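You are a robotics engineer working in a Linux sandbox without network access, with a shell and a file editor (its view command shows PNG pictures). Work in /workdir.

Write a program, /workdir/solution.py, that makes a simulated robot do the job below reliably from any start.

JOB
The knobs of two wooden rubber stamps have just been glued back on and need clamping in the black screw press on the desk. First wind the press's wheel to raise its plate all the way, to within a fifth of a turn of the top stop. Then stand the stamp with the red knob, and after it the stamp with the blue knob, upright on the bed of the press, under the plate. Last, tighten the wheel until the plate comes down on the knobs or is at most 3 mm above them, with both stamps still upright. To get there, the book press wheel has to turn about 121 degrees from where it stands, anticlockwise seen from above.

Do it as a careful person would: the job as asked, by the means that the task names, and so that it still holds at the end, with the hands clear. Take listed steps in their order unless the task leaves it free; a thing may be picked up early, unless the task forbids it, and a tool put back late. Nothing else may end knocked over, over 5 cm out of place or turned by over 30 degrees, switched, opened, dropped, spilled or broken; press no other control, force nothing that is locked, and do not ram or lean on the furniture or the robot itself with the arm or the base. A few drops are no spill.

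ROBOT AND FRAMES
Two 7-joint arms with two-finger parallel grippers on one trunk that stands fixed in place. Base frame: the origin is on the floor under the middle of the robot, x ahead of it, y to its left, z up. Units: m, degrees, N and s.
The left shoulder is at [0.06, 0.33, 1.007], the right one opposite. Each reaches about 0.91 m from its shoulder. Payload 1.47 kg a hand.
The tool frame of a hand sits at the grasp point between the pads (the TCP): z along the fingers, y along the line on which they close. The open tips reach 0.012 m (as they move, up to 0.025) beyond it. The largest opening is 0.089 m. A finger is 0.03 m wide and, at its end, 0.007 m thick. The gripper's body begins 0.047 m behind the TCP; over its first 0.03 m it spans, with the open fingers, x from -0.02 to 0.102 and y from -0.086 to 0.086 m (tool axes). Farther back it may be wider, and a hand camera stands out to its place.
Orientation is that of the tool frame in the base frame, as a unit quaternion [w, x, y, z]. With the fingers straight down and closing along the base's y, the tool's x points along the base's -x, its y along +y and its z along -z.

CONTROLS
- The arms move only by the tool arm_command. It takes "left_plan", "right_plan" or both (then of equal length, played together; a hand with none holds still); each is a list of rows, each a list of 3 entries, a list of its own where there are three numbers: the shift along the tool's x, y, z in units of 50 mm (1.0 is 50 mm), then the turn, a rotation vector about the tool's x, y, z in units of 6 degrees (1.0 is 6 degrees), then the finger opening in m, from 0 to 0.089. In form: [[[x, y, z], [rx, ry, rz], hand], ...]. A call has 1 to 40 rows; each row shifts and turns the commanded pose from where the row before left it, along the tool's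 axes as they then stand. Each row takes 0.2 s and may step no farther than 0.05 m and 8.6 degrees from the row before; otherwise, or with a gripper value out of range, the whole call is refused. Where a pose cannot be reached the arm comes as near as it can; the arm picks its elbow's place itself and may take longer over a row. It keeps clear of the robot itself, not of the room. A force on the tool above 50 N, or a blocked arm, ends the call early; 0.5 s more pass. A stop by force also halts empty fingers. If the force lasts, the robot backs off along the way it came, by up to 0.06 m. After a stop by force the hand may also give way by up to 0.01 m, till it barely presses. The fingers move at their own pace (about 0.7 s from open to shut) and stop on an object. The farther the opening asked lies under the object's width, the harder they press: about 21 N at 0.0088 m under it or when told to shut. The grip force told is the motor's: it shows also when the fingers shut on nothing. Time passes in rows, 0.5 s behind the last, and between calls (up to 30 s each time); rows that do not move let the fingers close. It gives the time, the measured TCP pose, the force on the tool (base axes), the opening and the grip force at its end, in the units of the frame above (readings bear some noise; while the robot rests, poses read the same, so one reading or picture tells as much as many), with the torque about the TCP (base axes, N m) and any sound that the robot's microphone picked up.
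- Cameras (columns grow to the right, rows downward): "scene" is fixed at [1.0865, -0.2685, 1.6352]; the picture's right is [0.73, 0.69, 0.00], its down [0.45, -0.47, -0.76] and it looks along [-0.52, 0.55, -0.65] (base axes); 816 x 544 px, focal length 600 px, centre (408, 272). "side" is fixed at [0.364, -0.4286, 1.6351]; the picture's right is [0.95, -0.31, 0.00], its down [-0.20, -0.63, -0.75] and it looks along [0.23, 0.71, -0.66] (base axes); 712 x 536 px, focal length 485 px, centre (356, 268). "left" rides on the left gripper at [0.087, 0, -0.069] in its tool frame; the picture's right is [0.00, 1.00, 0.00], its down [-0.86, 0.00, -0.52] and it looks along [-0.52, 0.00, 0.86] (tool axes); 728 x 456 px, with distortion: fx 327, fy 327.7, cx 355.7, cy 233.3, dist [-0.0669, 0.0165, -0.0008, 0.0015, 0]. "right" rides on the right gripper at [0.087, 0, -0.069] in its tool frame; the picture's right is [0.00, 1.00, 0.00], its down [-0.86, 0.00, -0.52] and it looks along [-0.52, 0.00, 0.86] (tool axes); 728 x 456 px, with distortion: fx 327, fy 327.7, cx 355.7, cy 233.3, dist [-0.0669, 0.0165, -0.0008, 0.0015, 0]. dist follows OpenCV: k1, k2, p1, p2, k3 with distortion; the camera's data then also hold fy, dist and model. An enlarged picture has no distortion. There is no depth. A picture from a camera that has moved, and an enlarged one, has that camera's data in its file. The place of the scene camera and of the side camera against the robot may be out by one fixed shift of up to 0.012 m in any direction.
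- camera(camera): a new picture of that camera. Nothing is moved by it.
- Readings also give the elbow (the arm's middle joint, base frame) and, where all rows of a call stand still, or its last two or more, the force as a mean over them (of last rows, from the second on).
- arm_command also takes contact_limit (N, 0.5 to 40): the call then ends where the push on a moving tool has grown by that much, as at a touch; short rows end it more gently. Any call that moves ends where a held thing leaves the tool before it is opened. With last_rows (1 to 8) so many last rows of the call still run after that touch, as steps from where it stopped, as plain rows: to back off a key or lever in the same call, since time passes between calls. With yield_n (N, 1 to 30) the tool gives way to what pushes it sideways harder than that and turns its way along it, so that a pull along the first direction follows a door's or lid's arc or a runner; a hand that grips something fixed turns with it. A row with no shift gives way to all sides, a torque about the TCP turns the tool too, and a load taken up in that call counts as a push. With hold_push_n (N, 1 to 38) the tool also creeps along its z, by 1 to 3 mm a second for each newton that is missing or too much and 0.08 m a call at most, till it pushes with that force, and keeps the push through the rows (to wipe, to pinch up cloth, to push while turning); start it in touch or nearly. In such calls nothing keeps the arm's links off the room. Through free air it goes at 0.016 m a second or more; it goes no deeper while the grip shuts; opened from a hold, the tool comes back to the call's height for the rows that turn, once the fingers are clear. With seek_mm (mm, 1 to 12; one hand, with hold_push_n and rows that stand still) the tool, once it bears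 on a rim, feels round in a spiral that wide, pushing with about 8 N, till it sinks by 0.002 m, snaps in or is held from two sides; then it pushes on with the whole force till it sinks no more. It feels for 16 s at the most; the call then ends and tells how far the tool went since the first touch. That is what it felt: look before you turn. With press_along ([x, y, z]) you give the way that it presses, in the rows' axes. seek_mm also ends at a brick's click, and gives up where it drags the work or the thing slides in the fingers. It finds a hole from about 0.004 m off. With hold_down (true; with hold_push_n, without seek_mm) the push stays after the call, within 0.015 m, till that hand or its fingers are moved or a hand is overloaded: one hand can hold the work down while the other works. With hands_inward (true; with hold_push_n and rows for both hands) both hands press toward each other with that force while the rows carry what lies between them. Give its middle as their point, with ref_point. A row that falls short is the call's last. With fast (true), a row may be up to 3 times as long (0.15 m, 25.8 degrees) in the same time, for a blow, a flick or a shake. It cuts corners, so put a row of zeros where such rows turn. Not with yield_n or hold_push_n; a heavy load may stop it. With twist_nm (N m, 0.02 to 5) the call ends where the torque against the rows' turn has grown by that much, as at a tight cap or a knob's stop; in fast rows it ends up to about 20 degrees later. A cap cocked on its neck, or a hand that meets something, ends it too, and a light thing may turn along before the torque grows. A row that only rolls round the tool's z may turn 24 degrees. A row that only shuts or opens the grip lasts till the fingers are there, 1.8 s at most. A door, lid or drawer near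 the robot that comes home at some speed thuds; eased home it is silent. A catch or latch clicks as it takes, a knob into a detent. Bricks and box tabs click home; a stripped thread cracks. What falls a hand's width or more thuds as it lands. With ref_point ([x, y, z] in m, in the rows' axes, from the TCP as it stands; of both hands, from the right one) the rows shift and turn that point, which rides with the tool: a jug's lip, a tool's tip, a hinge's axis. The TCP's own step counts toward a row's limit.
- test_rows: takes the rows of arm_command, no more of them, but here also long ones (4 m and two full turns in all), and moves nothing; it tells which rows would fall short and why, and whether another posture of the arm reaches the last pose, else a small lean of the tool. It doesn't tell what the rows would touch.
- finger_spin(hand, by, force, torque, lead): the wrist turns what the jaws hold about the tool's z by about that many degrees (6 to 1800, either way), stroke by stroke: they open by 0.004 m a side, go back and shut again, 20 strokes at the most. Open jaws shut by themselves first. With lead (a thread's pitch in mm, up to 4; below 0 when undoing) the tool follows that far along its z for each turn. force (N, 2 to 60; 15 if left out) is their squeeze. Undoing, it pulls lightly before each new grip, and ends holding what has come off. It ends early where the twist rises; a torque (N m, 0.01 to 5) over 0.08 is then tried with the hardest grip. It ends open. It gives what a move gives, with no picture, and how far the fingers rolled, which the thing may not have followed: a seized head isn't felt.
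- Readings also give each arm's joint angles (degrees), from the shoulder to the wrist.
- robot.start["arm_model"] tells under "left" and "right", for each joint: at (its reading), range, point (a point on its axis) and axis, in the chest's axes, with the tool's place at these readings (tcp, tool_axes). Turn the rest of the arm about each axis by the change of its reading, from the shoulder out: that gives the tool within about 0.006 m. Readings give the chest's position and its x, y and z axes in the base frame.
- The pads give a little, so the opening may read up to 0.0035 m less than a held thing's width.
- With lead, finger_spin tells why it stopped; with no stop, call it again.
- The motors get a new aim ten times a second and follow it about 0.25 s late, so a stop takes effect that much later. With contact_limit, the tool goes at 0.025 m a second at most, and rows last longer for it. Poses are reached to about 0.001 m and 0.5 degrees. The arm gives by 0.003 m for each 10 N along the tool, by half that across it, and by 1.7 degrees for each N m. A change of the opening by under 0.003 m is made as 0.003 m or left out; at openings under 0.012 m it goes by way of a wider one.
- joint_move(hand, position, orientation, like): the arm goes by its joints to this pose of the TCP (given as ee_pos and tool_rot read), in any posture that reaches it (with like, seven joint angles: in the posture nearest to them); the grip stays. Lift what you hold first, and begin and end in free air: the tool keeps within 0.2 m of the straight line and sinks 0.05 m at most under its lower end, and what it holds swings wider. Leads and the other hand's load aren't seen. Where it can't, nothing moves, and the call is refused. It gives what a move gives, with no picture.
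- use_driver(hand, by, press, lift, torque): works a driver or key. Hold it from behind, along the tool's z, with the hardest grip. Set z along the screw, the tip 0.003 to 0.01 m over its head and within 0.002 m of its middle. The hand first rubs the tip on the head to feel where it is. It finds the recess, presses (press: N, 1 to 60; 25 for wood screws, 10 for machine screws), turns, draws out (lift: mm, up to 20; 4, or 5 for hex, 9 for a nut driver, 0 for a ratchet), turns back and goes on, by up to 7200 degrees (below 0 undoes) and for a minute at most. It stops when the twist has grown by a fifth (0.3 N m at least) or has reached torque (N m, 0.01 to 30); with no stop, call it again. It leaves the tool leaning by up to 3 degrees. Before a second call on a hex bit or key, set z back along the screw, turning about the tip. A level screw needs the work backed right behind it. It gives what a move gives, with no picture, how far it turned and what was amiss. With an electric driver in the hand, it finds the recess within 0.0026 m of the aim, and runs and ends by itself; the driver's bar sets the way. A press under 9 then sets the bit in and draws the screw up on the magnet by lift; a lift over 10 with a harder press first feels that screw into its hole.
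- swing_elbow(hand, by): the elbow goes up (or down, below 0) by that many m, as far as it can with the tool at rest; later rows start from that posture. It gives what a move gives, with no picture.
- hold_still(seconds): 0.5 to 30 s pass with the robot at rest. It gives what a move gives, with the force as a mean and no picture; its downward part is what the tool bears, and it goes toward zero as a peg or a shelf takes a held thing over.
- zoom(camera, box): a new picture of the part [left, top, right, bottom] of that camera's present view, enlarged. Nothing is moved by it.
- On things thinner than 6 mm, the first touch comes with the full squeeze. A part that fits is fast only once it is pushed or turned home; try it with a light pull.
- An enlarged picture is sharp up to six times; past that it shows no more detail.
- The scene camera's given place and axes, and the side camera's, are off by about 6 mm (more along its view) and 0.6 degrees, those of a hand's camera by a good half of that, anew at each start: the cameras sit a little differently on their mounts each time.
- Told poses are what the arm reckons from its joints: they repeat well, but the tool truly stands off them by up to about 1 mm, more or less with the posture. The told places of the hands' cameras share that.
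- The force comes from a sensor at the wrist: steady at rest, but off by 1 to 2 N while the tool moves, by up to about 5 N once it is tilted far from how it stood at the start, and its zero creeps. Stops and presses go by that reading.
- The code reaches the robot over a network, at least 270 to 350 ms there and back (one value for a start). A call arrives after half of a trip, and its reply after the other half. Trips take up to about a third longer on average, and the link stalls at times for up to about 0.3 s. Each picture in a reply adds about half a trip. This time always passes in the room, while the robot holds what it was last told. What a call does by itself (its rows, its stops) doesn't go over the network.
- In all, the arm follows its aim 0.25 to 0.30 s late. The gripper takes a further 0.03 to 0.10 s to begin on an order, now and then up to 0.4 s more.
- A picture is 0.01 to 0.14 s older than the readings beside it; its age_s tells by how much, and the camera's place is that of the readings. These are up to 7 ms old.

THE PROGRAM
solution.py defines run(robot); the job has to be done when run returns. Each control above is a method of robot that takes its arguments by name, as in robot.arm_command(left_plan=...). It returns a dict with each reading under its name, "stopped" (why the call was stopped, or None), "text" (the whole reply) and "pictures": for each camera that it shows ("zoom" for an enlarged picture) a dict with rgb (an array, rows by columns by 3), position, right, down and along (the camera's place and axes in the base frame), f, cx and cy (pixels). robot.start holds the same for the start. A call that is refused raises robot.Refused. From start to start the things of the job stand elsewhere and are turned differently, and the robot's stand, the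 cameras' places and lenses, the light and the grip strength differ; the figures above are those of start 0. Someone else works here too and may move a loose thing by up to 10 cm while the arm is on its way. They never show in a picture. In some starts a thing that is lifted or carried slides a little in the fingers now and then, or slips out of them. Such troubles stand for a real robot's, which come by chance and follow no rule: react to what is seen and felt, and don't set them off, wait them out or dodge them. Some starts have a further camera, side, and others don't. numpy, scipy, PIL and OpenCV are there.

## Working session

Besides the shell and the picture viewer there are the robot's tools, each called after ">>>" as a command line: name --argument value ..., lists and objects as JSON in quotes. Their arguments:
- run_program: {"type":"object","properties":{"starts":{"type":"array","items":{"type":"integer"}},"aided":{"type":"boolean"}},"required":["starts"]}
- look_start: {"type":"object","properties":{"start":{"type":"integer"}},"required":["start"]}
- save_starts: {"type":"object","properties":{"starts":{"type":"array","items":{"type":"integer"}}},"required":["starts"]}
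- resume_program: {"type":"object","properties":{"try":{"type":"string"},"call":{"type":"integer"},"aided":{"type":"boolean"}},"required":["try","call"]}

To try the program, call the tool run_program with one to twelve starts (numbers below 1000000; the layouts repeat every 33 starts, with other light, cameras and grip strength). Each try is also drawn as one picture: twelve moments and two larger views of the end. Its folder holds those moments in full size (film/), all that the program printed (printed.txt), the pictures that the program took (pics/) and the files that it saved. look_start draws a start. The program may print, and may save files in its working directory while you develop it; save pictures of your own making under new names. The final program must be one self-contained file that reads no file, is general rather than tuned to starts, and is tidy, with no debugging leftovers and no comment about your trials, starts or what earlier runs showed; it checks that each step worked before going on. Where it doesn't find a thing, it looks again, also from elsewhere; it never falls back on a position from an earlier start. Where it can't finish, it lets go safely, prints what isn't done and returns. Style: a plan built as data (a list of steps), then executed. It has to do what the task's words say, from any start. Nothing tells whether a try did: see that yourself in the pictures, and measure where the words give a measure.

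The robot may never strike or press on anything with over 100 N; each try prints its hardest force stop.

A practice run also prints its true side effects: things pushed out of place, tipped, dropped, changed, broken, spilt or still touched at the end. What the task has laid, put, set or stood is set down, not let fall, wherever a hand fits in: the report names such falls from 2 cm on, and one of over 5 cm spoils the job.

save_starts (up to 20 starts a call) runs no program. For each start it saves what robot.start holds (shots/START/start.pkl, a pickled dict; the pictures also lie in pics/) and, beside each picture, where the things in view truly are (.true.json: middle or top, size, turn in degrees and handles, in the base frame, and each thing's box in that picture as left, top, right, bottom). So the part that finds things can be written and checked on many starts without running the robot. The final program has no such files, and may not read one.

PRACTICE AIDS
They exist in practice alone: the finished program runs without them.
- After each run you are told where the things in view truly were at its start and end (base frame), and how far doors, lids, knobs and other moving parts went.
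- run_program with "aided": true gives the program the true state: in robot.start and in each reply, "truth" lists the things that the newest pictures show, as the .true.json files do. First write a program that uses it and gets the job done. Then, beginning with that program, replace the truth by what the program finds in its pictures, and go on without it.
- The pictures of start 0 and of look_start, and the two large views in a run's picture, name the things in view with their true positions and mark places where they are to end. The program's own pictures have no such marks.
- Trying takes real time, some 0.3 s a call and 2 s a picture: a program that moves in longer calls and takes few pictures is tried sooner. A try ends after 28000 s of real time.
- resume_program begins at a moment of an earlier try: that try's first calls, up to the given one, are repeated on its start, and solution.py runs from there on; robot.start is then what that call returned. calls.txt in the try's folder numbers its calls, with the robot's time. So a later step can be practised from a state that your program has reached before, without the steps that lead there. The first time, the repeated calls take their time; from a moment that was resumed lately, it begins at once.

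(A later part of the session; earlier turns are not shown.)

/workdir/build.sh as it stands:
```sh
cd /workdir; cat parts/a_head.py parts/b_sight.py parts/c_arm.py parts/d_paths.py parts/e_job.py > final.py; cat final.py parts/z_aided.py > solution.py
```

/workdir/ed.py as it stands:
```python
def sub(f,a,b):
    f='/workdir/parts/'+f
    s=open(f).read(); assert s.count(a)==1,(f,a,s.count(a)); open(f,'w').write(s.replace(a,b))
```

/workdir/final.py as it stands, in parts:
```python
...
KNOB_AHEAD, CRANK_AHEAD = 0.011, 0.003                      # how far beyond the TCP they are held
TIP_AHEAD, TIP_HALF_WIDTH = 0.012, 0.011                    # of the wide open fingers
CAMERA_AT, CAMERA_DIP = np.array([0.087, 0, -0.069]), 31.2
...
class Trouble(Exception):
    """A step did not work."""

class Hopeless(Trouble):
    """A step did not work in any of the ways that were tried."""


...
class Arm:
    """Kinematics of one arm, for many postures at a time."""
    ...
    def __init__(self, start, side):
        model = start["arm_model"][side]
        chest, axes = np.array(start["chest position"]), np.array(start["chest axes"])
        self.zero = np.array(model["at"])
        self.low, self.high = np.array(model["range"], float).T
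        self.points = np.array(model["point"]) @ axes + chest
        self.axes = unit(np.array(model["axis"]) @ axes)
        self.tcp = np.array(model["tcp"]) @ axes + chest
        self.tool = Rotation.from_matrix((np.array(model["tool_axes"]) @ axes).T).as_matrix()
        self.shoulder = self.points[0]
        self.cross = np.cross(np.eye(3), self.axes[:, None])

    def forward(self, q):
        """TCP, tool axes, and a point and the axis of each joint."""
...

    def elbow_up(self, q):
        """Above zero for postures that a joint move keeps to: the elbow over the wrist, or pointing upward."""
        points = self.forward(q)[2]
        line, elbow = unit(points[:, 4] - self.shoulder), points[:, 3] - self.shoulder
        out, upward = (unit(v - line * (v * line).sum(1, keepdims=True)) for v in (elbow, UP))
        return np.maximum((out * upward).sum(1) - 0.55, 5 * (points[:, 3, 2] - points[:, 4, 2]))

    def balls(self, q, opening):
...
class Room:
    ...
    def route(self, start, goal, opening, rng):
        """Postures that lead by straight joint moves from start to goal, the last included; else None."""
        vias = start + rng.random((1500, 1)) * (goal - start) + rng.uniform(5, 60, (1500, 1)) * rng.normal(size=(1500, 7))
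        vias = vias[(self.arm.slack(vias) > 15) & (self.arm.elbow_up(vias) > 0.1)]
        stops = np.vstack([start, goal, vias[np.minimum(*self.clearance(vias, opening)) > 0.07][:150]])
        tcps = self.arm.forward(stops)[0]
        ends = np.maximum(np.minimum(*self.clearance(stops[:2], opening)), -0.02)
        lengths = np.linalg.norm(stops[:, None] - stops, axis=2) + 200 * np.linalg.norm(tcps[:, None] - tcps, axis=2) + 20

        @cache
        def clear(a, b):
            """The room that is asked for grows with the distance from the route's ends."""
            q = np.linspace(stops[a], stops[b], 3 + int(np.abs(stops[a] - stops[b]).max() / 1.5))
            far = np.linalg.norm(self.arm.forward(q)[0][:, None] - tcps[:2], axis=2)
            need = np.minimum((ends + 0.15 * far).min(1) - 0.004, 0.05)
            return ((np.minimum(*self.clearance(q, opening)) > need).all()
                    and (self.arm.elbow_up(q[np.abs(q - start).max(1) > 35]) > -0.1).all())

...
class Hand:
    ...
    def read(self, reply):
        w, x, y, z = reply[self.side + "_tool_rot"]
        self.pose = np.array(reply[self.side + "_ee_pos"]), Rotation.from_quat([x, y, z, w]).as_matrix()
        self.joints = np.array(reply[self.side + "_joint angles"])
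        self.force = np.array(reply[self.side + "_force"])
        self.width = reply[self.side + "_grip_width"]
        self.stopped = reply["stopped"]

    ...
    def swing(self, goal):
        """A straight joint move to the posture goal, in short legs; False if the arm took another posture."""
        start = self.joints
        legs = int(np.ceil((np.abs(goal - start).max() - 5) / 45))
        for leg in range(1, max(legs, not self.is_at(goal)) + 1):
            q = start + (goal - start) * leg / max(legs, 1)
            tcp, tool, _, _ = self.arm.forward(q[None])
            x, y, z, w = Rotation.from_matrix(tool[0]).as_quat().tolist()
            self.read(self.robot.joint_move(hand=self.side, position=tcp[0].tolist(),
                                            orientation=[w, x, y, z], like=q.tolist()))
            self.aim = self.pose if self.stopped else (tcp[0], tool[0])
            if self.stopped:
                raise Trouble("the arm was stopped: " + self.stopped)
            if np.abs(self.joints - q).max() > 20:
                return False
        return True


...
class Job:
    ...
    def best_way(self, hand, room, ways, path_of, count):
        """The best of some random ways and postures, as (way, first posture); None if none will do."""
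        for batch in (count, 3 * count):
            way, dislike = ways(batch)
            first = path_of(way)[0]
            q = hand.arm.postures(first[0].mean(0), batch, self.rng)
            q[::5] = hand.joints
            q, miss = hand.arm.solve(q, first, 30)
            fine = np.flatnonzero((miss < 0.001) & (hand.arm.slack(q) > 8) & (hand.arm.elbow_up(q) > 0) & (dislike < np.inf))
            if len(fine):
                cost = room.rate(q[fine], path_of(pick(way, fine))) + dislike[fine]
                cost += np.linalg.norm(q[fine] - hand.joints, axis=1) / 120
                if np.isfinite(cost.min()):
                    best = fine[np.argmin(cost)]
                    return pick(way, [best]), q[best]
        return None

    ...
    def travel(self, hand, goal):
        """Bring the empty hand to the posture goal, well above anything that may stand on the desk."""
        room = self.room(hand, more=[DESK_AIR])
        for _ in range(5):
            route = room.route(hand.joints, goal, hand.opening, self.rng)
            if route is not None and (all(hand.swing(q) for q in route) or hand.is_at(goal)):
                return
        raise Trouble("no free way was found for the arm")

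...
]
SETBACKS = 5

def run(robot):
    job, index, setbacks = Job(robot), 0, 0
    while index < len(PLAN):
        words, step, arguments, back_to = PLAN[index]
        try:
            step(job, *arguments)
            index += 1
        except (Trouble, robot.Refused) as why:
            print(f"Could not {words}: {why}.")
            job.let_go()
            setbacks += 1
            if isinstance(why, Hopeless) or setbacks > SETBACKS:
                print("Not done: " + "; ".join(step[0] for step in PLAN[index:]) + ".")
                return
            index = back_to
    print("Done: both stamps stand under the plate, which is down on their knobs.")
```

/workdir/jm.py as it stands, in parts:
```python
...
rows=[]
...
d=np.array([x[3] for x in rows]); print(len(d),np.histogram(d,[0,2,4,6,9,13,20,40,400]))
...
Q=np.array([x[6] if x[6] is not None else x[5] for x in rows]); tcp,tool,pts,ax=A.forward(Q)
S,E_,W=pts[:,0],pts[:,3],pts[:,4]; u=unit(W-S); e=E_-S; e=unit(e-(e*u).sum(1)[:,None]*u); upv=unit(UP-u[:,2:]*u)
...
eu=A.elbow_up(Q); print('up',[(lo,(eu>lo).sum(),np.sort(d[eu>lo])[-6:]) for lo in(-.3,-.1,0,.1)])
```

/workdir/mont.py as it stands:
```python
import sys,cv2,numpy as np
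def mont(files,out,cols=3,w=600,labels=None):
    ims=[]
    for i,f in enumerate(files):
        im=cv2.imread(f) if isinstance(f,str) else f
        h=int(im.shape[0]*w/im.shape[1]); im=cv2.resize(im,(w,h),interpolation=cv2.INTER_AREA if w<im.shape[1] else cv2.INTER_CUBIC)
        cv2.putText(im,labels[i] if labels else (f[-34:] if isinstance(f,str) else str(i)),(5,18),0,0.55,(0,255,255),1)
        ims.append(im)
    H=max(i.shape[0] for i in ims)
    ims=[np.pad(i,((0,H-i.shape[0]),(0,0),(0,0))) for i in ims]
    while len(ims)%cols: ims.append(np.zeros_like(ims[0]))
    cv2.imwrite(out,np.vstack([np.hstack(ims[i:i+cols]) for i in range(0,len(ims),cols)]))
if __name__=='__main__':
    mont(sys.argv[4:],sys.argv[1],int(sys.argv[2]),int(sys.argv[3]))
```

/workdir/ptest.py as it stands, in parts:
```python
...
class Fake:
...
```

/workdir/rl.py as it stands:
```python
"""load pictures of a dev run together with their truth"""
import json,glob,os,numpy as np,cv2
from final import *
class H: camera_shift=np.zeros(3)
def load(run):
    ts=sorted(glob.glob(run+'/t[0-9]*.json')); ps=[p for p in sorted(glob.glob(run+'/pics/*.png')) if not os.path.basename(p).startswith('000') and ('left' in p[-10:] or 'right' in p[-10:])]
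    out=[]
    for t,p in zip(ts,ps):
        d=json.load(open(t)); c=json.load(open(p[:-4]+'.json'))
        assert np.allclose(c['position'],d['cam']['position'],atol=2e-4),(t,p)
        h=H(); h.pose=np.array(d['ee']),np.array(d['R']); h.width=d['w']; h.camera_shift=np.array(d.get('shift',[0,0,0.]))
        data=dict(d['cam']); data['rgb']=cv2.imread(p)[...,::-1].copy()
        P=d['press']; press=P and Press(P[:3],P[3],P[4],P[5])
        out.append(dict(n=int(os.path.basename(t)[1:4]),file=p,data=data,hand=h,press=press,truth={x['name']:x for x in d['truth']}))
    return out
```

View /workdir/runs/014_start20/film.png

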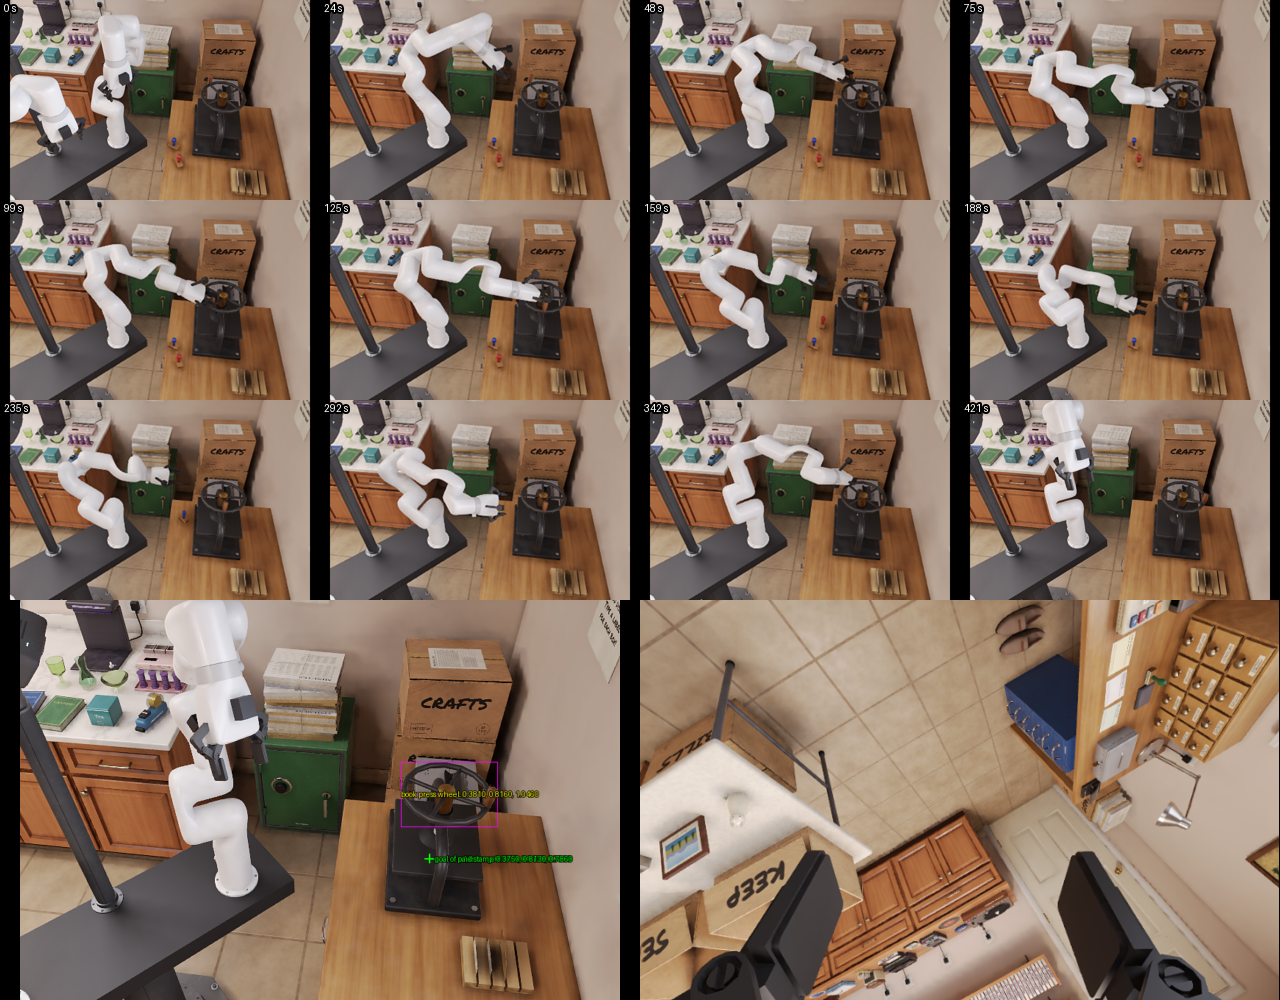

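```bash
cd /workdir && cat rep30.py; cat ptest.py | head -40; cat jm.py; tail -3 runs/014_start0/calls.txt | cut -c1-300; grep -n "joint_move" runs/014_start0/calls.txt | sed -n 1,3p | cut -c1-400
```

```text
from rl import *
from ptest import Fake
np.set_printoptions(precision=3,suppress=True,linewidth=200)
r=Fake(30); J=Job(r); L=load('runs/013_start30'); e=[x for x in L if x['n']==89][0]; J.press=e['press']; print(J.press.origin,J.press.yaw,J.press.crank,J.press.drop)
h=J.hands[1]; J.hands[0].joints=np.array([15,-30,0,75,0,105,-140.]); room=J.room(h,more=[DESK_AIR])
a=np.array([40,59,0,82,-90,95,141.]); b=np.array([-15,-30,0,75,0,105,141.])
s=np.linspace(0,.5,26)[:,None]; q=a+s*(b-a)
l,hh=room.clearance(q,WIDE); tcp=h.arm.forward(q)[0]
links,hand=h.arm.balls(q,WIDE); d=distance_to(J.press.solids(),J.press.local(hand))-hand_balls(WIDE)[:,3]
for i in range(26): print(s[i],q[i].round(),tcp[i],J.press.local(tcp[i]),round(l[i],3),round(hh[i],3),d[i].argmin(),d[i].min().round(3))
import pickle,json,glob,time,sys
from final import *
from mont import mont
np.set_printoptions(precision=4,suppress=True,linewidth=200)
class Fake:
    def __init__(s,n):
        s.start=pickle.load(open(f'shots/{n}/start.pkl','rb')); th={}
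        for f in glob.glob(f'shots/{n}/pics/*.true.json'):
            for t in json.load(open(f))['things']: th[t['name']]=t
        s.th=th
def true_press(t):
    o=np.array(t['pivot'])-[0,0,.291]; a=bearing(np.array(t['handles'][0])-o)
    return Press(o,round(float(wrap(a-(270-t['now'])))/5)*5,t['now']/360*PITCH,270-t['now'])
if __name__=='__main__':
  for n in map(int,sys.argv[1:]):
    r=Fake(n); tp=true_press(r.th['book press wheel']); t=time.time()
    hp=[Picture(r.start['pictures'][s],Hand(r,s)) for s in('left','right')]
    fp=[Picture(r.start['pictures'][s]) for s in('scene',)]
    p0=search_press(hp+fp); t1=time.time()
    p1,m=max((fit_press(p,hp+fp,.015) for p in p0),key=lambda f:f[1]); p0=p0[0]; p2,m2=fit_press(p1,hp,.004); t2=time.time()
    cr=[find_crank(p2,[p],np.arange(0.,360,1)) for p in hp+fp]+[find_crank(p2,hp+fp,np.arange(0.,360,1))]
    e=lambda p:np.r_[1000*(p.origin-tp.origin),p.yaw-tp.yaw].round(1)
    s=''
    for c,nm in(('red','sold stamp'),('blue','paid stamp')):
        for p in hp+fp:
            st=find_stamp(p2,p,c); s+=' None' if st is None else ' %d%s'%(1000*np.linalg.norm(st.foot[:2]-r.th[nm]['centre'][:2]),'' if st.tilt<1 else 'T')
    print(n,e(p0),e(p1),'%.2f'%m,e(p2),'%.2f'%m2,['%d %.2f'%c for c in cr],s,'%.1f %.1f %.1f'%(t1-t,t2-t1,time.time()-t2),flush=True)
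import re,glob,sys,numpy as np
from ptest import *
r=Fake(0); A=Arm(r.start,'left'); print(A.low,A.high); print(A.points.round(3)); print(A.axes.round(2))
rows=[]
for f in sorted(sum((glob.glob(a+'/log.txt') for a in sys.argv[1:]),[])):
    prev={}
    for l in open(f):
        m=re.match(r'#(\d+) (\d+) (\w+) (\w) \[(.*?)\] F \[.*?\] w \S+ \[(.*?)\]( +dq (\d+))?( MISS \[(.*?)\])?',l)
        if not m: continue
        q=np.array(m[6].split(),float)
        if m[3]=='joint': rows.append((f[5:-8],m[1],m[4],int(m[8]),prev.get(m[4]),q,m[10] and np.array(m[10].split(),float),np.array(m[5].split(),float)))
        prev[m[4]]=q
d=np.array([x[3] for x in rows]); print(len(d),np.histogram(d,[0,2,4,6,9,13,20,40,400]))
for x in rows:
    if x[3]>12:
        pts=A.forward(np.stack([x[6],x[5]]))[2]
        print(x[0],x[1],x[2],x[3],'from',x[4],'like',x[6],'got',x[5],'elbow',pts[0,3].round(2),pts[1,3].round(2),'wrist',pts[0,4].round(2))
Q=np.array([x[6] if x[6] is not None else x[5] for x in rows]); tcp,tool,pts,ax=A.forward(Q)
S,E_,W=pts[:,0],pts[:,3],pts[:,4]; u=unit(W-S); e=E_-S; e=unit(e-(e*u).sum(1)[:,None]*u); upv=unit(UP-u[:,2:]*u)
sw=np.degrees(np.arctan2((np.cross(upv,e)*u).sum(1),(upv*e).sum(1)))
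P=np.array([x[4] if x[4] is not None else x[5] for x in rows]); step=np.abs(Q-P).max(1)
ims=[]
for name,v in [('swivel',sw),('q2',Q[:,1]),('q6',Q[:,5]),('q5',Q[:,4]),('wristz',W[:,2]),('elbowz-wristz',E_[:,2]-W[:,2]),('step',step),('q4',Q[:,3]),('horiz',np.hypot(*(W-S).T[:2]))]:
    im=np.zeros((300,500,3),np.uint8)
    for a,b in zip(v,d): cv2.circle(im,(int(10+480*(a-v.min())/np.ptp(v)),int(290-50*np.log1p(b))),2,(255,255,255) if b<13 else (0,0,255),-1)
    cv2.putText(im,'%s %.2f..%.2f'%(name,v.min(),v.max()),(60,20),0,.6,(0,255,0),1); ims.append(im)
mont(ims,'view/a.png',3,500,labels=['']*9)
eu=A.elbow_up(Q); print('up',[(lo,(eu>lo).sum(),np.sort(d[eu>lo])[-6:]) for lo in(-.3,-.1,0,.1)])
303 572.5 s joint_move
304 574.2 s joint_move
305 576.0 s joint_move
1:1 5.1 s joint_move
2:2 7.4 s joint_move
3:3 9.3 s joint_move
```

```bash
cd /workdir && cat > t1.py <<'E'
from ptest import *
r=Fake(0); A=Arm(r.start,'left'); print(A.low,A.high)
for a,b in [([77,-50,-82,129,64,44,119],[65,-69,-87,152,102,49,138]),([-21,-5,-10,133,102,81,-75],[-1,1,-41,150,134,98,-102])]:
    q=np.linspace(np.array(a,float),np.array(b,float),6)
    tcp,tool,pts,ax=A.forward(q)
    for i in range(6): print(q[i].round(),'tcp',tcp[i].round(3),'z',tool[i][:,2].round(2),'x',tool[i][:,0].round(2),'elb',pts[i,3].round(2),'wr',pts[i,4].round(2),pts[i,5].round(2),pts[i,6].round(2))
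    print()
E
python t1.py; grep -h "REFUSED" runs/0*/log.txt runs/0*/printed.txt | cut -c1-200 | sort | uniq
```

```text
[-175. -116. -175.   -3. -175.  -95. -175.] [175. 118. 175. 181. 175. 178. 175.]
[ 77. -50. -82. 129.  64.  44. 119.] tcp [0.575 0.296 1.111] z [ 0.49 -0.87  0.07] x [-0.75 -0.46 -0.48] elb [0.06 0.56 1.2 ] wr [0.4  0.48 1.13] [0.4  0.48 1.13] [0.5  0.43 1.1 ]
[ 75. -54. -83. 134.  72.  45. 123.] tcp [0.561 0.301 1.105] z [ 0.51 -0.84  0.19] x [-0.8  -0.55 -0.25] elb [0.05 0.57 1.19] wr [0.38 0.49 1.11] [0.38 0.49 1.11] [0.48 0.43 1.08]
[ 72. -58. -84. 138.  79.  46. 127.] tcp [0.547 0.306 1.101] z [ 0.55 -0.78  0.3 ] x [-0.82 -0.58 -0.01] elb [0.03 0.58 1.17] wr [0.36 0.49 1.08] [0.36 0.49 1.08] [0.46 0.42 1.06]
[ 70. -61. -85. 143.  87.  47. 130.] tcp [0.534 0.311 1.099] z [ 0.59 -0.7   0.4 ] x [-0.8  -0.55  0.23] elb [0.02 0.59 1.15] wr [0.34 0.48 1.06] [0.34 0.48 1.06] [0.44 0.42 1.04]
[ 67. -65. -86. 147.  94.  48. 134.] tcp [0.521 0.316 1.097] z [ 0.64 -0.61  0.47] x [-0.77 -0.46  0.45] elb [0.01 0.59 1.13] wr [0.33 0.48 1.05] [0.33 0.48 1.05] [0.43 0.41 1.03]
[ 65. -69. -87. 152. 102.  49. 138.] tcp [0.508 0.32  1.097] z [ 0.68 -0.5   0.53] x [-0.72 -0.32  0.62] elb [-0.01  0.6   1.11] wr [0.31 0.47 1.03] [0.31 0.47 1.03] [0.41 0.4  1.02]

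[-21.  -5. -10. 133. 102.  81. -75.] tcp [0.573 0.376 1.124] z [ 0.71 -0.7   0.08] x [0.54 0.61 0.58] elb [0.08 0.35 1.3 ] wr [0.35 0.51 1.15] [0.35 0.51 1.15] [0.47 0.48 1.11]
[-17.  -4. -16. 136. 108.  84. -80.] tcp [0.569 0.395 1.119] z [ 0.75 -0.63  0.18] x [0.45 0.69 0.56] elb [0.09 0.35 1.3 ] wr [0.34 0.52 1.13] [0.34 0.52 1.13] [0.46 0.49 1.09]
[-13.  -3. -22. 140. 115.  88. -86.] tcp [0.564 0.419 1.112] z [ 0.8  -0.54  0.27] x [0.33 0.76 0.55] elb [0.09 0.36 1.3 ] wr [0.33 0.52 1.1 ] [0.33 0.52 1.1 ] [0.44 0.5  1.07]
[ -9.  -1. -29. 143. 121.  91. -91.] tcp [0.556 0.445 1.105] z [ 0.83 -0.43  0.35] x [0.2  0.82 0.54] elb [0.09 0.36 1.3 ] wr [0.31 0.52 1.08] [0.31 0.52 1.08] [0.43 0.51 1.05]
[ -5.  -0. -35. 147. 128.  95. -97.] tcp [0.545 0.474 1.096] z [ 0.86 -0.31  0.4 ] x [0.06 0.85 0.53] elb [0.1  0.36 1.3 ] wr [0.29 0.53 1.06] [0.29 0.53 1.06] [0.42 0.52 1.04]
[  -1.    1.  -41.  150.  134.   98. -102.] tcp [0.529 0.505 1.087] z [ 0.88 -0.18  0.45] x [-0.1   0.85  0.52] elb [0.1  0.37 1.3 ] wr [0.28 0.52 1.04] [0.28 0.52 1.04] [0.4  0.53 1.02]

#161 REFUSED joint_move [  -1.    1.  -41.  150.  134.   98. -102.] it found no way there; nothing moved
#168 REFUSED joint_move [ 65. -69. -87. 152. 102.  49. 138.] it found no way there; nothing moved
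```

```bash
cd /workdir && cat >> jm.py <<'E'
zz=tool[:,2,2]; o=np.argsort(-zz)[:25]
for i in o: print(rows[i][0],rows[i][1],d[i],Q[i],'z',tool[i][:,2].round(2),'x',tool[i][:,0].round(2),'W',W[i].round(2),'eu %.2f'%eu[i])
print()
o=np.argsort(-Q[:,3])[:25]
for i in o: print(rows[i][0],rows[i][1],d[i],Q[i],'z',tool[i][:,2].round(2),'x',tool[i][:,0].round(2),'W',W[i].round(2),'eu %.2f'%eu[i])
E
python jm.py "runs/013*" "runs/014*" | cut -c1-230
```

```text
[-175. -116. -175.   -3. -175.  -95. -175.] [175. 118. 175. 181. 175. 178. 175.]
[[ 0.06   0.33   1.007]
 [ 0.06   0.33   1.007]
 [-0.026  0.469  1.25 ]
 [ 0.011  0.443  1.278]
 [ 0.24   0.295  1.498]
 [ 0.24   0.295  1.498]
 [ 0.302  0.25   1.401]]
[[ 0.    0.   -1.  ]
 [ 0.85  0.52  0.  ]
 [ 0.29 -0.47 -0.83]
 [ 0.66  0.73 -0.19]
 [-0.72  0.53 -0.45]
 [ 0.59  0.81  0.  ]
 [ 0.   -0.    1.  ]]
692 (array([298, 237,  89,  43,   3,   8,  10,   4]), array([  0,   2,   4,   6,   9,  13,  20,  40, 400]))
013_start2 58 l 182 from [ 35. -37. -23. 118.  37. -34. -90.] like [  28.  -75.    3.  133.   16.  -79. -108.] got [ 41.  48. 172. 137. -17. -68.  74.] elbow [-0.18  0.45  1.13] [0.19 0.2  1.24] wrist [0.03 0.32 1.38]
013_start2 61 l 16 from [  0.  65. 153. 129.   0. -72.  -3.] like [-19.  74. 144. 125.   8. -75. -44.] got [-31.  66. 139. 126.  10. -73. -29.] elbow [0.33 0.39 1.13] [0.29 0.43 1.16] wrist [0.2  0.14 1.34]
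013_start2 62 l 17 from [-31.  66. 139. 126.  10. -73. -29.] like [-19.  74. 144. 125.   8. -75. -44.] got [-32.  65. 139. 126.  10. -73. -27.] elbow [0.33 0.39 1.13] [0.29 0.43 1.17] wrist [0.2  0.14 1.34]
013_start20 87 l 210 from [ -6. -93. -85. 140. 105.   1.  77.] like [  -4. -105.  -86.  140.  141.  -13.  112.] got [ -13. -100. -103.  164.  -21.   -6.  -99.] elbow [-0.23  0.36  0.93] [-0.23  0.32  0.94] wrist [-0.05  0.65  1.01
013_start20 88 l 20 from [ -13. -100. -103.  164.  -21.   -6.  -99.] like [-12. -96. -89. 153.  21.  17. -53.] got [-12. -87. -87. 151.  41.  21. -67.] elbow [-0.24  0.32  0.98] [-0.24  0.32  1.03] wrist [-0.02  0.6   1.01]
013_start20 113 l 17 from [ -25.  -96. -107.  156.  135.  -11.  116.] like [ -2. -82. -70. 142.  97.  31. 107.] got [ -8. -64. -72. 143. 102.  48. 111.] elbow [-0.23  0.37  1.07] [-0.2   0.34  1.15] wrist [-0.01  0.63  1.13]
013_start20 114 l 16 from [ -8. -64. -72. 143. 102.  48. 111.] like [ 21. -67. -33. 129.  58.  73.  98.] got [  5. -58. -31. 127.  69.  86.  93.] elbow [-0.17  0.45  1.16] [-0.16  0.38  1.2 ] wrist [0.13 0.52 1.34]
013_start20 115 l 15 from [  5. -58. -31. 127.  69.  86.  93.] like [ 21. -67. -33. 129.  58.  73.  98.] got [  6. -58. -32. 127.  69.  87.  92.] elbow [-0.17  0.45  1.16] [-0.16  0.38  1.2 ] wrist [0.13 0.52 1.34]
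013_start20 170 l 18 from [ 35. -45. -65. 108. -68.  51.  18.] like [ 25. -56. -50. 108. -56.  67. -20.] got [ 11. -43. -50. 110. -38.  55. -31.] elbow [-0.13  0.46  1.2 ] [-0.1   0.4   1.24] wrist [0.13 0.64 1.37]
013_start20 171 l 20 from [ 11. -43. -50. 110. -38.  55. -31.] like [ 14. -65. -37. 108. -42.  79. -59.] got [ -5. -53. -37. 110. -23.  69. -73.] elbow [-0.17  0.42  1.17] [-0.15  0.34  1.22] wrist [0.02 0.59 1.41]
013_start20 172 l 20 from [ -5. -53. -37. 110. -23.  69. -73.] like [ 14. -65. -37. 108. -42.  79. -59.] got [ -5. -53. -37. 110. -23.  69. -73.] elbow [-0.17  0.42  1.17] [-0.15  0.34  1.22] wrist [0.02 0.59 1.41]
013_start23 4 l 49 from [-83. -22.   1.  95. -21.  81. 100.] like [-94. -25.   1. 109. -43.  43.  92.] got [-45. -30. -29. 107. -68.  60. 104.] elbow [0.07 0.25 1.29] [-0.03  0.27  1.28] wrist [0.05 0.59 1.41]
013_start23 5 l 85 from [-45. -30. -29. 107. -68.  60. 104.] like [-70. -31. -20. 121. -81.  17.  92.] got [-155.  -31.   33.  104. -118.  -27.  156.] elbow [0.01 0.23 1.28] [0.17 0.31 1.28] wrist [0.01 0.58 1.35]
013_start3 108 l 25 from [ 118.  -31.  -60.  118. -140.   88.  -26.] like [ 133.  -54.  -61.  103. -135.   90.   16.] got [ 115.  -29.  -67.  100. -114.   68.   28.] elbow [0.24 0.46 1.2 ] [0.16 0.42 1.27] wrist [0.4  0.18 1.34]
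013_start3 109 l 31 from [ 115.  -29.  -67.  100. -114.   68.   28.] like [ 147.  -77.  -63.   89. -130.   91.   58.] got [ 139.  -47.  -90.   86. -100.   64.   69.] elbow [0.32 0.44 1.1 ] [0.26 0.43 1.21] wrist [0.52 0.21 1.27]
013_start3 159 l 13 from [146. -62. -93.  60. -83.  46.  22.] like [ 137.  -61.  -84.   80. -108.   50.   47.] got [137. -50. -96.  80. -98.  40.  50.] elbow [0.28 0.46 1.15] [0.26 0.45 1.19] wrist [0.58 0.3  1.25]
013_start3 160 l 27 from [137. -50. -96.  80. -98.  40.  50.] like [ 128.  -61.  -74.  100. -133.   54.   71.] got [ 124.  -34.  -92.   97. -122.   34.   88.] elbow [0.25 0.5  1.16] [0.2  0.44 1.25] wrist [0.5  0.26 1.25]
013_start30 90 r 25 from [ 40.  59.   0.  82. -90.  95. 141.] like [ 13.  15.   0.  78. -45. 100. 141.] got [ 28.  38.   0.  82. -70.  96. 141.] elbow [0.18 0.3  1.28] [0.26 0.23 1.21] wrist [0.52 0.22 1.34]
014_start0 230 l 36 from [ 59. -12. -69. 121.  12.  -5. -34.] like [ 57. -50. -73. 150.  -8. -37. -58.] got [ 65. -67. -65. 149.  21. -38. -94.] elbow [-0.01  0.54  1.21] [-0.01  0.59  1.14] wrist [0.31 0.46 1.09]
014_start20 147 l 22 from [-22. -64. -90. 146.  20.   0.  29.] like [-20. -73. -96. 151. -22. -11.  21.] got [-20. -74. -91. 152.   0. -12.   3.] elbow [-0.22  0.28  1.09] [-0.22  0.28  1.09] wrist [-0.07  0.58  0.99]
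014_start30 46 r 15 from [ 78.  13. -93. 113. -67.  -4.  80.] like [ 91.   1. -93. 105. -63.   8.  77.] got [ 77.   0. -78. 105. -64.   9.  78.] elbow [0.11 0.33 1.3 ] [0.11 0.33 1.3 ] wrist [0.46 0.34 1.29]
014_start30 91 r 25 from [ 42.   3. -35.  93.   4.  59.   4.] like [ 57.   1. -63.  93.  33.  48. -31.] got [ 33.   0. -39.  94.  32.  47. -31.] elbow [0.11 0.33 1.3 ] [0.11 0.34 1.3 ] wrist [0.46 0.37 1.36]
up [(-0.3, np.int64(680), array([25, 25, 27, 36, 49, 85])), (-0.1, np.int64(668), array([22, 25, 25, 36, 49, 85])), (0, np.int64(660), array([22, 25, 25, 36, 49, 85])), (0.1, np.int64(651), array([22, 25, 25, 36, 49, 85]))]
013_start2 59 1 [ 22.  57. 163. 133.  -9. -70.  34.] z [-0.15 -0.07  0.99] x [ 0.7  -0.71  0.06] W [-0.06  0.27  1.36] eu 0.19
013_start2 58 182 [  28.  -75.    3.  133.   16.  -79. -108.] z [-0.19  0.36  0.91] x [-0.33 -0.9   0.29] W [0.03 0.32 1.38] eu -1.23
013_start2 60 2 [  0.  65. 153. 129.   0. -72.  -3.] z [ 0.18 -0.38  0.91] x [ 0.95  0.29 -0.06] W [0.05 0.16 1.36] eu -0.29
013_start4 154 4 [  32.  -31.   -8.  165. -136.  126.  -95.] z [0.25 0.57 0.78] x [-0.23  0.82 -0.52] W [0.24 0.25 1.1 ] eu 0.91
013_start4 215 2 [ -36.    2.   81.  154. -126.  128.  124.] z [0.58 0.36 0.73] x [-0.36 -0.69  0.63] W [0.25 0.14 1.02] eu 1.37
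013_start4 155 1 [  14.  -13.   16.  144. -127.  112.  -52.] z [0.42 0.56 0.71] x [ 0.44  0.56 -0.7 ] W [0.31 0.18 1.14] eu 0.84
013_start2 61 16 [-19.  74. 144. 125.   8. -75. -44.] z [ 0.62 -0.37  0.69] x [0.3  0.92 0.23] W [0.2  0.14 1.34] eu -0.64
013_start2 62 17 [-19.  74. 144. 125.   8. -75. -44.] z [ 0.62 -0.37  0.69] x [0.3  0.92 0.23] W [0.2  0.14 1.34] eu -0.64
013_start20 113 17 [ -2. -82. -70. 142.  97.  31. 107.] z [0.71 0.39 0.58] x [ 0.48 -0.88  0.  ] W [-0.01  0.63  1.13] eu -0.31
013_start4 153 0 [  50.    3.  -30.  163. -149.  111. -124.] z [0.8  0.2  0.56] x [-0.46  0.8   0.37] W [0.27 0.25 0.98] eu 1.56
014_start0 237 1 [ 58. -61. -78. 148. -55. -52. -52.] z [ 0.81 -0.23  0.54] x [-0.58 -0.52  0.63] W [0.3  0.49 1.08] eu 0.38
013_start3 106 6 [  98.   -7.  -52.  132. -144.   86.  -67.] z [0.84 0.05 0.54] x [ 0.45  0.48 -0.75] W [0.31 0.09 1.15] eu 0.74
014_start18 245 2 [ -41.  -13.    5.  155.  111.  111. -101.] z [ 0.55 -0.69  0.47] x [0.24 0.67 0.7 ] W [0.27 0.48 1.08] eu 1.11
013_start2 57 4 [ 35. -37. -23. 118.  37. -34. -90.] z [0.87 0.22 0.45] x [-0.25 -0.59  0.77] W [0.28 0.36 1.38] eu 0.34
014_start0 303 1 [  21.   21.  -70.  153.  104.  134. -133.] z [ 0.62 -0.65  0.44] x [-0.01  0.55  0.84] W [0.24 0.54 0.99] eu 1.40
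013_start3 105 2 [  88.   14.  -55.  147. -150.   86. -110.] z [ 0.91 -0.1   0.39] x [-0.02  0.96  0.28] W [0.32 0.16 1.01] eu 1.36
013_start4 156 1 [  -1.    6.   38.  124. -118.   98.   -9.] z [0.69 0.61 0.39] x [ 0.66 -0.31 -0.68] W [0.38 0.1  1.14] eu 0.77
013_start3 107 0 [ 118.  -31.  -60.  118. -140.   88.  -26.] z [0.89 0.26 0.38] x [ 0.45 -0.69 -0.57] W [0.33 0.11 1.28] eu 0.27
013_start4 149 2 [  82.   16.  -51.  154. -124.   90. -147.] z [0.87 0.37 0.33] x [-0.48  0.48  0.73] W [0.29 0.19 0.98] eu 1.51
013_start4 216 1 [-18.  -9.  53. 128. -85. 120. 132.] z [0.09 0.95 0.31] x [-0.28 -0.28  0.92] W [0.34 0.11 1.18] eu 0.59
014_start18 244 6 [ -29.    3.   -6.  149.  114.   95. -132.] z [ 0.78 -0.57  0.26] x [0.02 0.44 0.9 ] W [0.3  0.5  1.03] eu 1.33
013_start2 63 4 [-36.  68. 107. 133.  10. -66. -49.] z [ 0.79 -0.56  0.25] x [0.12 0.54 0.83] W [0.32 0.1  1.15] eu -0.08
013_start3 59 7 [-47.  18.  80.  79.  50. -18. -37.] z [ 0.95 -0.22  0.24] x [-0.07  0.59  0.8 ] W [0.46 0.22 1.4 ] eu 0.36
013_start18 349 2 [ 59. -53. -76. 159. -18. -56. -50.] z [0.97 0.03 0.24] x [-0.23 -0.19  0.95] W [0.28 0.42 1.06] eu 0.69
013_start5 174 2 [ -16.   14.   58.  155. -126.  104.  161.] z [0.92 0.33 0.23] x [-0.23 -0.04  0.97] W [0.26 0.15 0.99] eu 1.48

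013_start18 886 1 [ 108.  -79. -112.  171.  -10.  -76.  -79.] z [ 0.91 -0.35 -0.22] x [ 0.21 -0.09  0.97] W [0.21 0.26 0.93] eu 0.55
013_start18 898 1 [ 102.  -78. -113.  171.  -14.  -67.  -79.] z [ 0.89 -0.4  -0.21] x [ 0.19 -0.1   0.98] W [0.22 0.28 0.93] eu 0.59
013_start18 849 1 [  96.  -81. -109.  170.   -8.  -59.  -84.] z [ 0.87 -0.42 -0.24] x [ 0.22 -0.1   0.97] W [0.23 0.29 0.94] eu 0.47
013_start18 837 1 [  99.  -82. -110.  170.  -10.  -64.  -84.] z [ 0.89 -0.4  -0.21] x [ 0.19 -0.1   0.98] W [0.23 0.28 0.94] eu 0.46
013_start20 66 3 [ -26.  -78. -108.  170.  -23.   -8.  -80.] z [ 0.7   0.67 -0.24] x [0.16 0.17 0.97] W [-0.    0.5   0.94] eu 0.54
013_start18 812 1 [  94.  -83. -109.  169.   -8.  -55.  -87.] z [ 0.86 -0.44 -0.24] x [ 0.21 -0.11  0.97] W [0.24 0.3  0.94] eu 0.42
013_start18 801 1 [  89.  -81. -108.  169.   -9.  -48.  -86.] z [ 0.85 -0.47 -0.23] x [ 0.2  -0.12  0.97] W [0.24 0.31 0.94] eu 0.47
013_start18 910 2 [ 117.  -80. -113.  169.   -8.  -86.  -76.] z [ 0.93 -0.29 -0.23] x [ 0.22 -0.06  0.97] W [0.21 0.24 0.93] eu 0.55
013_start23 131 4 [ -71.   -6.  -46.  169.   93.   72. -164.] z [ 0.81  0.55 -0.21] x [0.17 0.13 0.98] W [-0.03  0.5   0.99] eu 1.55
014_start20 217 2 [ -33.  -80. -118.  168.   41.   25. -157.] z [0.82 0.56 0.13] x [-0.11 -0.07  0.99] W [-0.03  0.48  0.91] eu 0.62
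013_start18 317 5 [-86.  82.  79. 167.  -6. -66. -89.] z [ 0.96 -0.24 -0.12] x [ 0.08 -0.15  0.99] W [0.26 0.3  0.96] eu 0.36
013_start18 595 0 [ 100.  -69. -114.  167.  -16.  -62.  -68.] z [ 0.9  -0.35 -0.24] x [ 0.23 -0.09  0.97] W [0.25 0.31 0.92] eu 0.86
013_start18 885 0 [  93.  -79. -110.  167.  -15.  -46.  -78.] z [ 0.82 -0.53 -0.21] x [ 0.2  -0.08  0.98] W [0.25 0.31 0.93] eu 0.56
013_start18 750 0 [ 104.  -69. -114.  167.  -15.  -65.  -67.] z [ 0.9  -0.37 -0.24] x [ 0.22 -0.08  0.97] W [0.24 0.29 0.92] eu 0.86
013_start18 779 2 [ 114.  -64. -107.  167.    4.  -77.  -64.] z [ 0.92 -0.24 -0.32] x [ 0.31 -0.09  0.95] W [0.24 0.26 0.94] eu 0.89
013_start18 316 5 [-86.  82.  79. 167.  -6. -67. -89.] z [ 0.97 -0.23 -0.12] x [ 0.08 -0.15  0.99] W [0.26 0.3  0.96] eu 0.36
014_start0 108 1 [ 103.  -24.  -94.  167. -158.   82.  153.] z [ 0.97  0.21 -0.11] x [0.11 0.01 0.99] W [0.26 0.29 0.98] eu 1.47
013_start30 43 1 [ 12. -19.   8. 167. -70.  58. 141.] z [ 0.31  0.76 -0.57] x [0.22 0.52 0.82] W [0.25 0.26 1.05] eu 1.25
013_start18 836 2 [  84.  -80. -102.  166.   -6.  -32.  -84.] z [ 0.78 -0.59 -0.21] x [ 0.19 -0.1   0.98] W [0.27 0.34 0.96] eu 0.43
013_start18 739 0 [  94.  -69. -114.  166.  -24.  -50.  -66.] z [ 0.86 -0.47 -0.21] x [ 0.19 -0.1   0.98] W [0.25 0.33 0.92] eu 0.86
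013_start18 897 1 [ 107.  -72. -104.  166.  -12.  -74.  -85.] z [ 0.95 -0.32 -0.05] x [-0.04 -0.27  0.96] W [0.25 0.27 0.95] eu 0.67
013_start18 778 5 [106. -46. -85. 166.  35. -62. -58.] z [ 0.85 -0.14 -0.51] x [ 0.5  -0.11  0.86] W [0.25 0.25 1.01] eu 1.04
013_start18 761 1 [ 112.  -69. -113.  166.   -9.  -75.  -66.] z [ 0.92 -0.3  -0.24] x [ 0.23 -0.07  0.97] W [0.24 0.27 0.92] eu 0.85
014_start20 150 3 [ -38.  -96. -126.  166.  -44.   20.  -84.] z [ 0.87  0.49 -0.08] x [0.08 0.03 1.  ] W [-0.02  0.48  0.89] eu 0.30
014_start20 153 0 [-34. -82. -84. 166. -55.  30. -43.] z [ 0.71  0.45 -0.54] x [0.54 0.13 0.83] W [-0.04  0.52  1.03] eu 0.14
```

```bash
cd /workdir && cat > e1.py <<'E'
from ed import sub
sub('a_head.py','TIP_AHEAD, TIP_HALF_WIDTH = 0.012, 0.011                    # of','TIP_AHEAD, TIP_HALF_WIDTH = 0.0137, 0.011                   # of')
sub('a_head.py','''class Hopeless(Trouble):''','''class NoWay(Trouble):
    """The empty hand did not get to where a step wanted it; nothing is harmed."""


class Hopeless(Trouble):''')
sub('c_arm.py','''        self.cross = np.cross(np.eye(3), self.axes[:, None])
''','''        self.cross = np.cross(np.eye(3), self.axes[:, None])
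        self.refused = []       # postures that a joint move would not go to
''')
sub('c_arm.py','''    def elbow_up(self, q):
        """Above zero for postures that a joint move keeps to: the elbow over the wrist, or pointing upward."""
''','''    def ease(self, q):
        """Above zero for postures that a joint move goes to: the elbow over the wrist or pointing upward."""
''')
sub('c_arm.py','''        return np.maximum((out * upward).sum(1) - 0.55, 5 * (points[:, 3, 2] - points[:, 4, 2]))
''','''        raised = np.maximum((out * upward).sum(1) - 0.55, 5 * (points[:, 3, 2] - points[:, 4, 2]))
        return np.min([raised] + [np.abs(q - posture).max(1) / 25 - 1 for posture in self.refused], 0)
''')
sub('c_arm.py','self.arm.elbow_up(vias)','self.arm.ease(vias)')
sub('c_arm.py','self.arm.elbow_up(q[','self.arm.ease(q[')
sub('c_arm.py','''False if the arm took another posture."""''','''False if the arm took another or none."""''')
sub('c_arm.py','''            self.read(self.robot.joint_move(hand=self.side, position=tcp[0].tolist(),
                                            orientation=[w, x, y, z], like=q.tolist()))
''','''            try:
                self.read(self.robot.joint_move(hand=self.side, position=tcp[0].tolist(),
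                                                orientation=[w, x, y, z], like=q.tolist()))
            except self.robot.Refused:
                self.arm.refused.append(q)
                return False
''')
sub('e_job.py','hand.arm.elbow_up(q)','hand.arm.ease(q)')
sub('e_job.py','raise Trouble("no free way was found for the arm")','raise NoWay("no free way was found for the arm")')
sub('e_job.py','''            index = back_to
''','''            index = index if isinstance(why, NoWay) else back_to
''')
sub('e_job.py','SETBACKS = 5','SETBACKS = 8')
E
python e1.py; sed -i 's/elbow_up/ease/' jm.py; sh build.sh; grep -n "elbow_up" final.py
```

```text
(no output)
```

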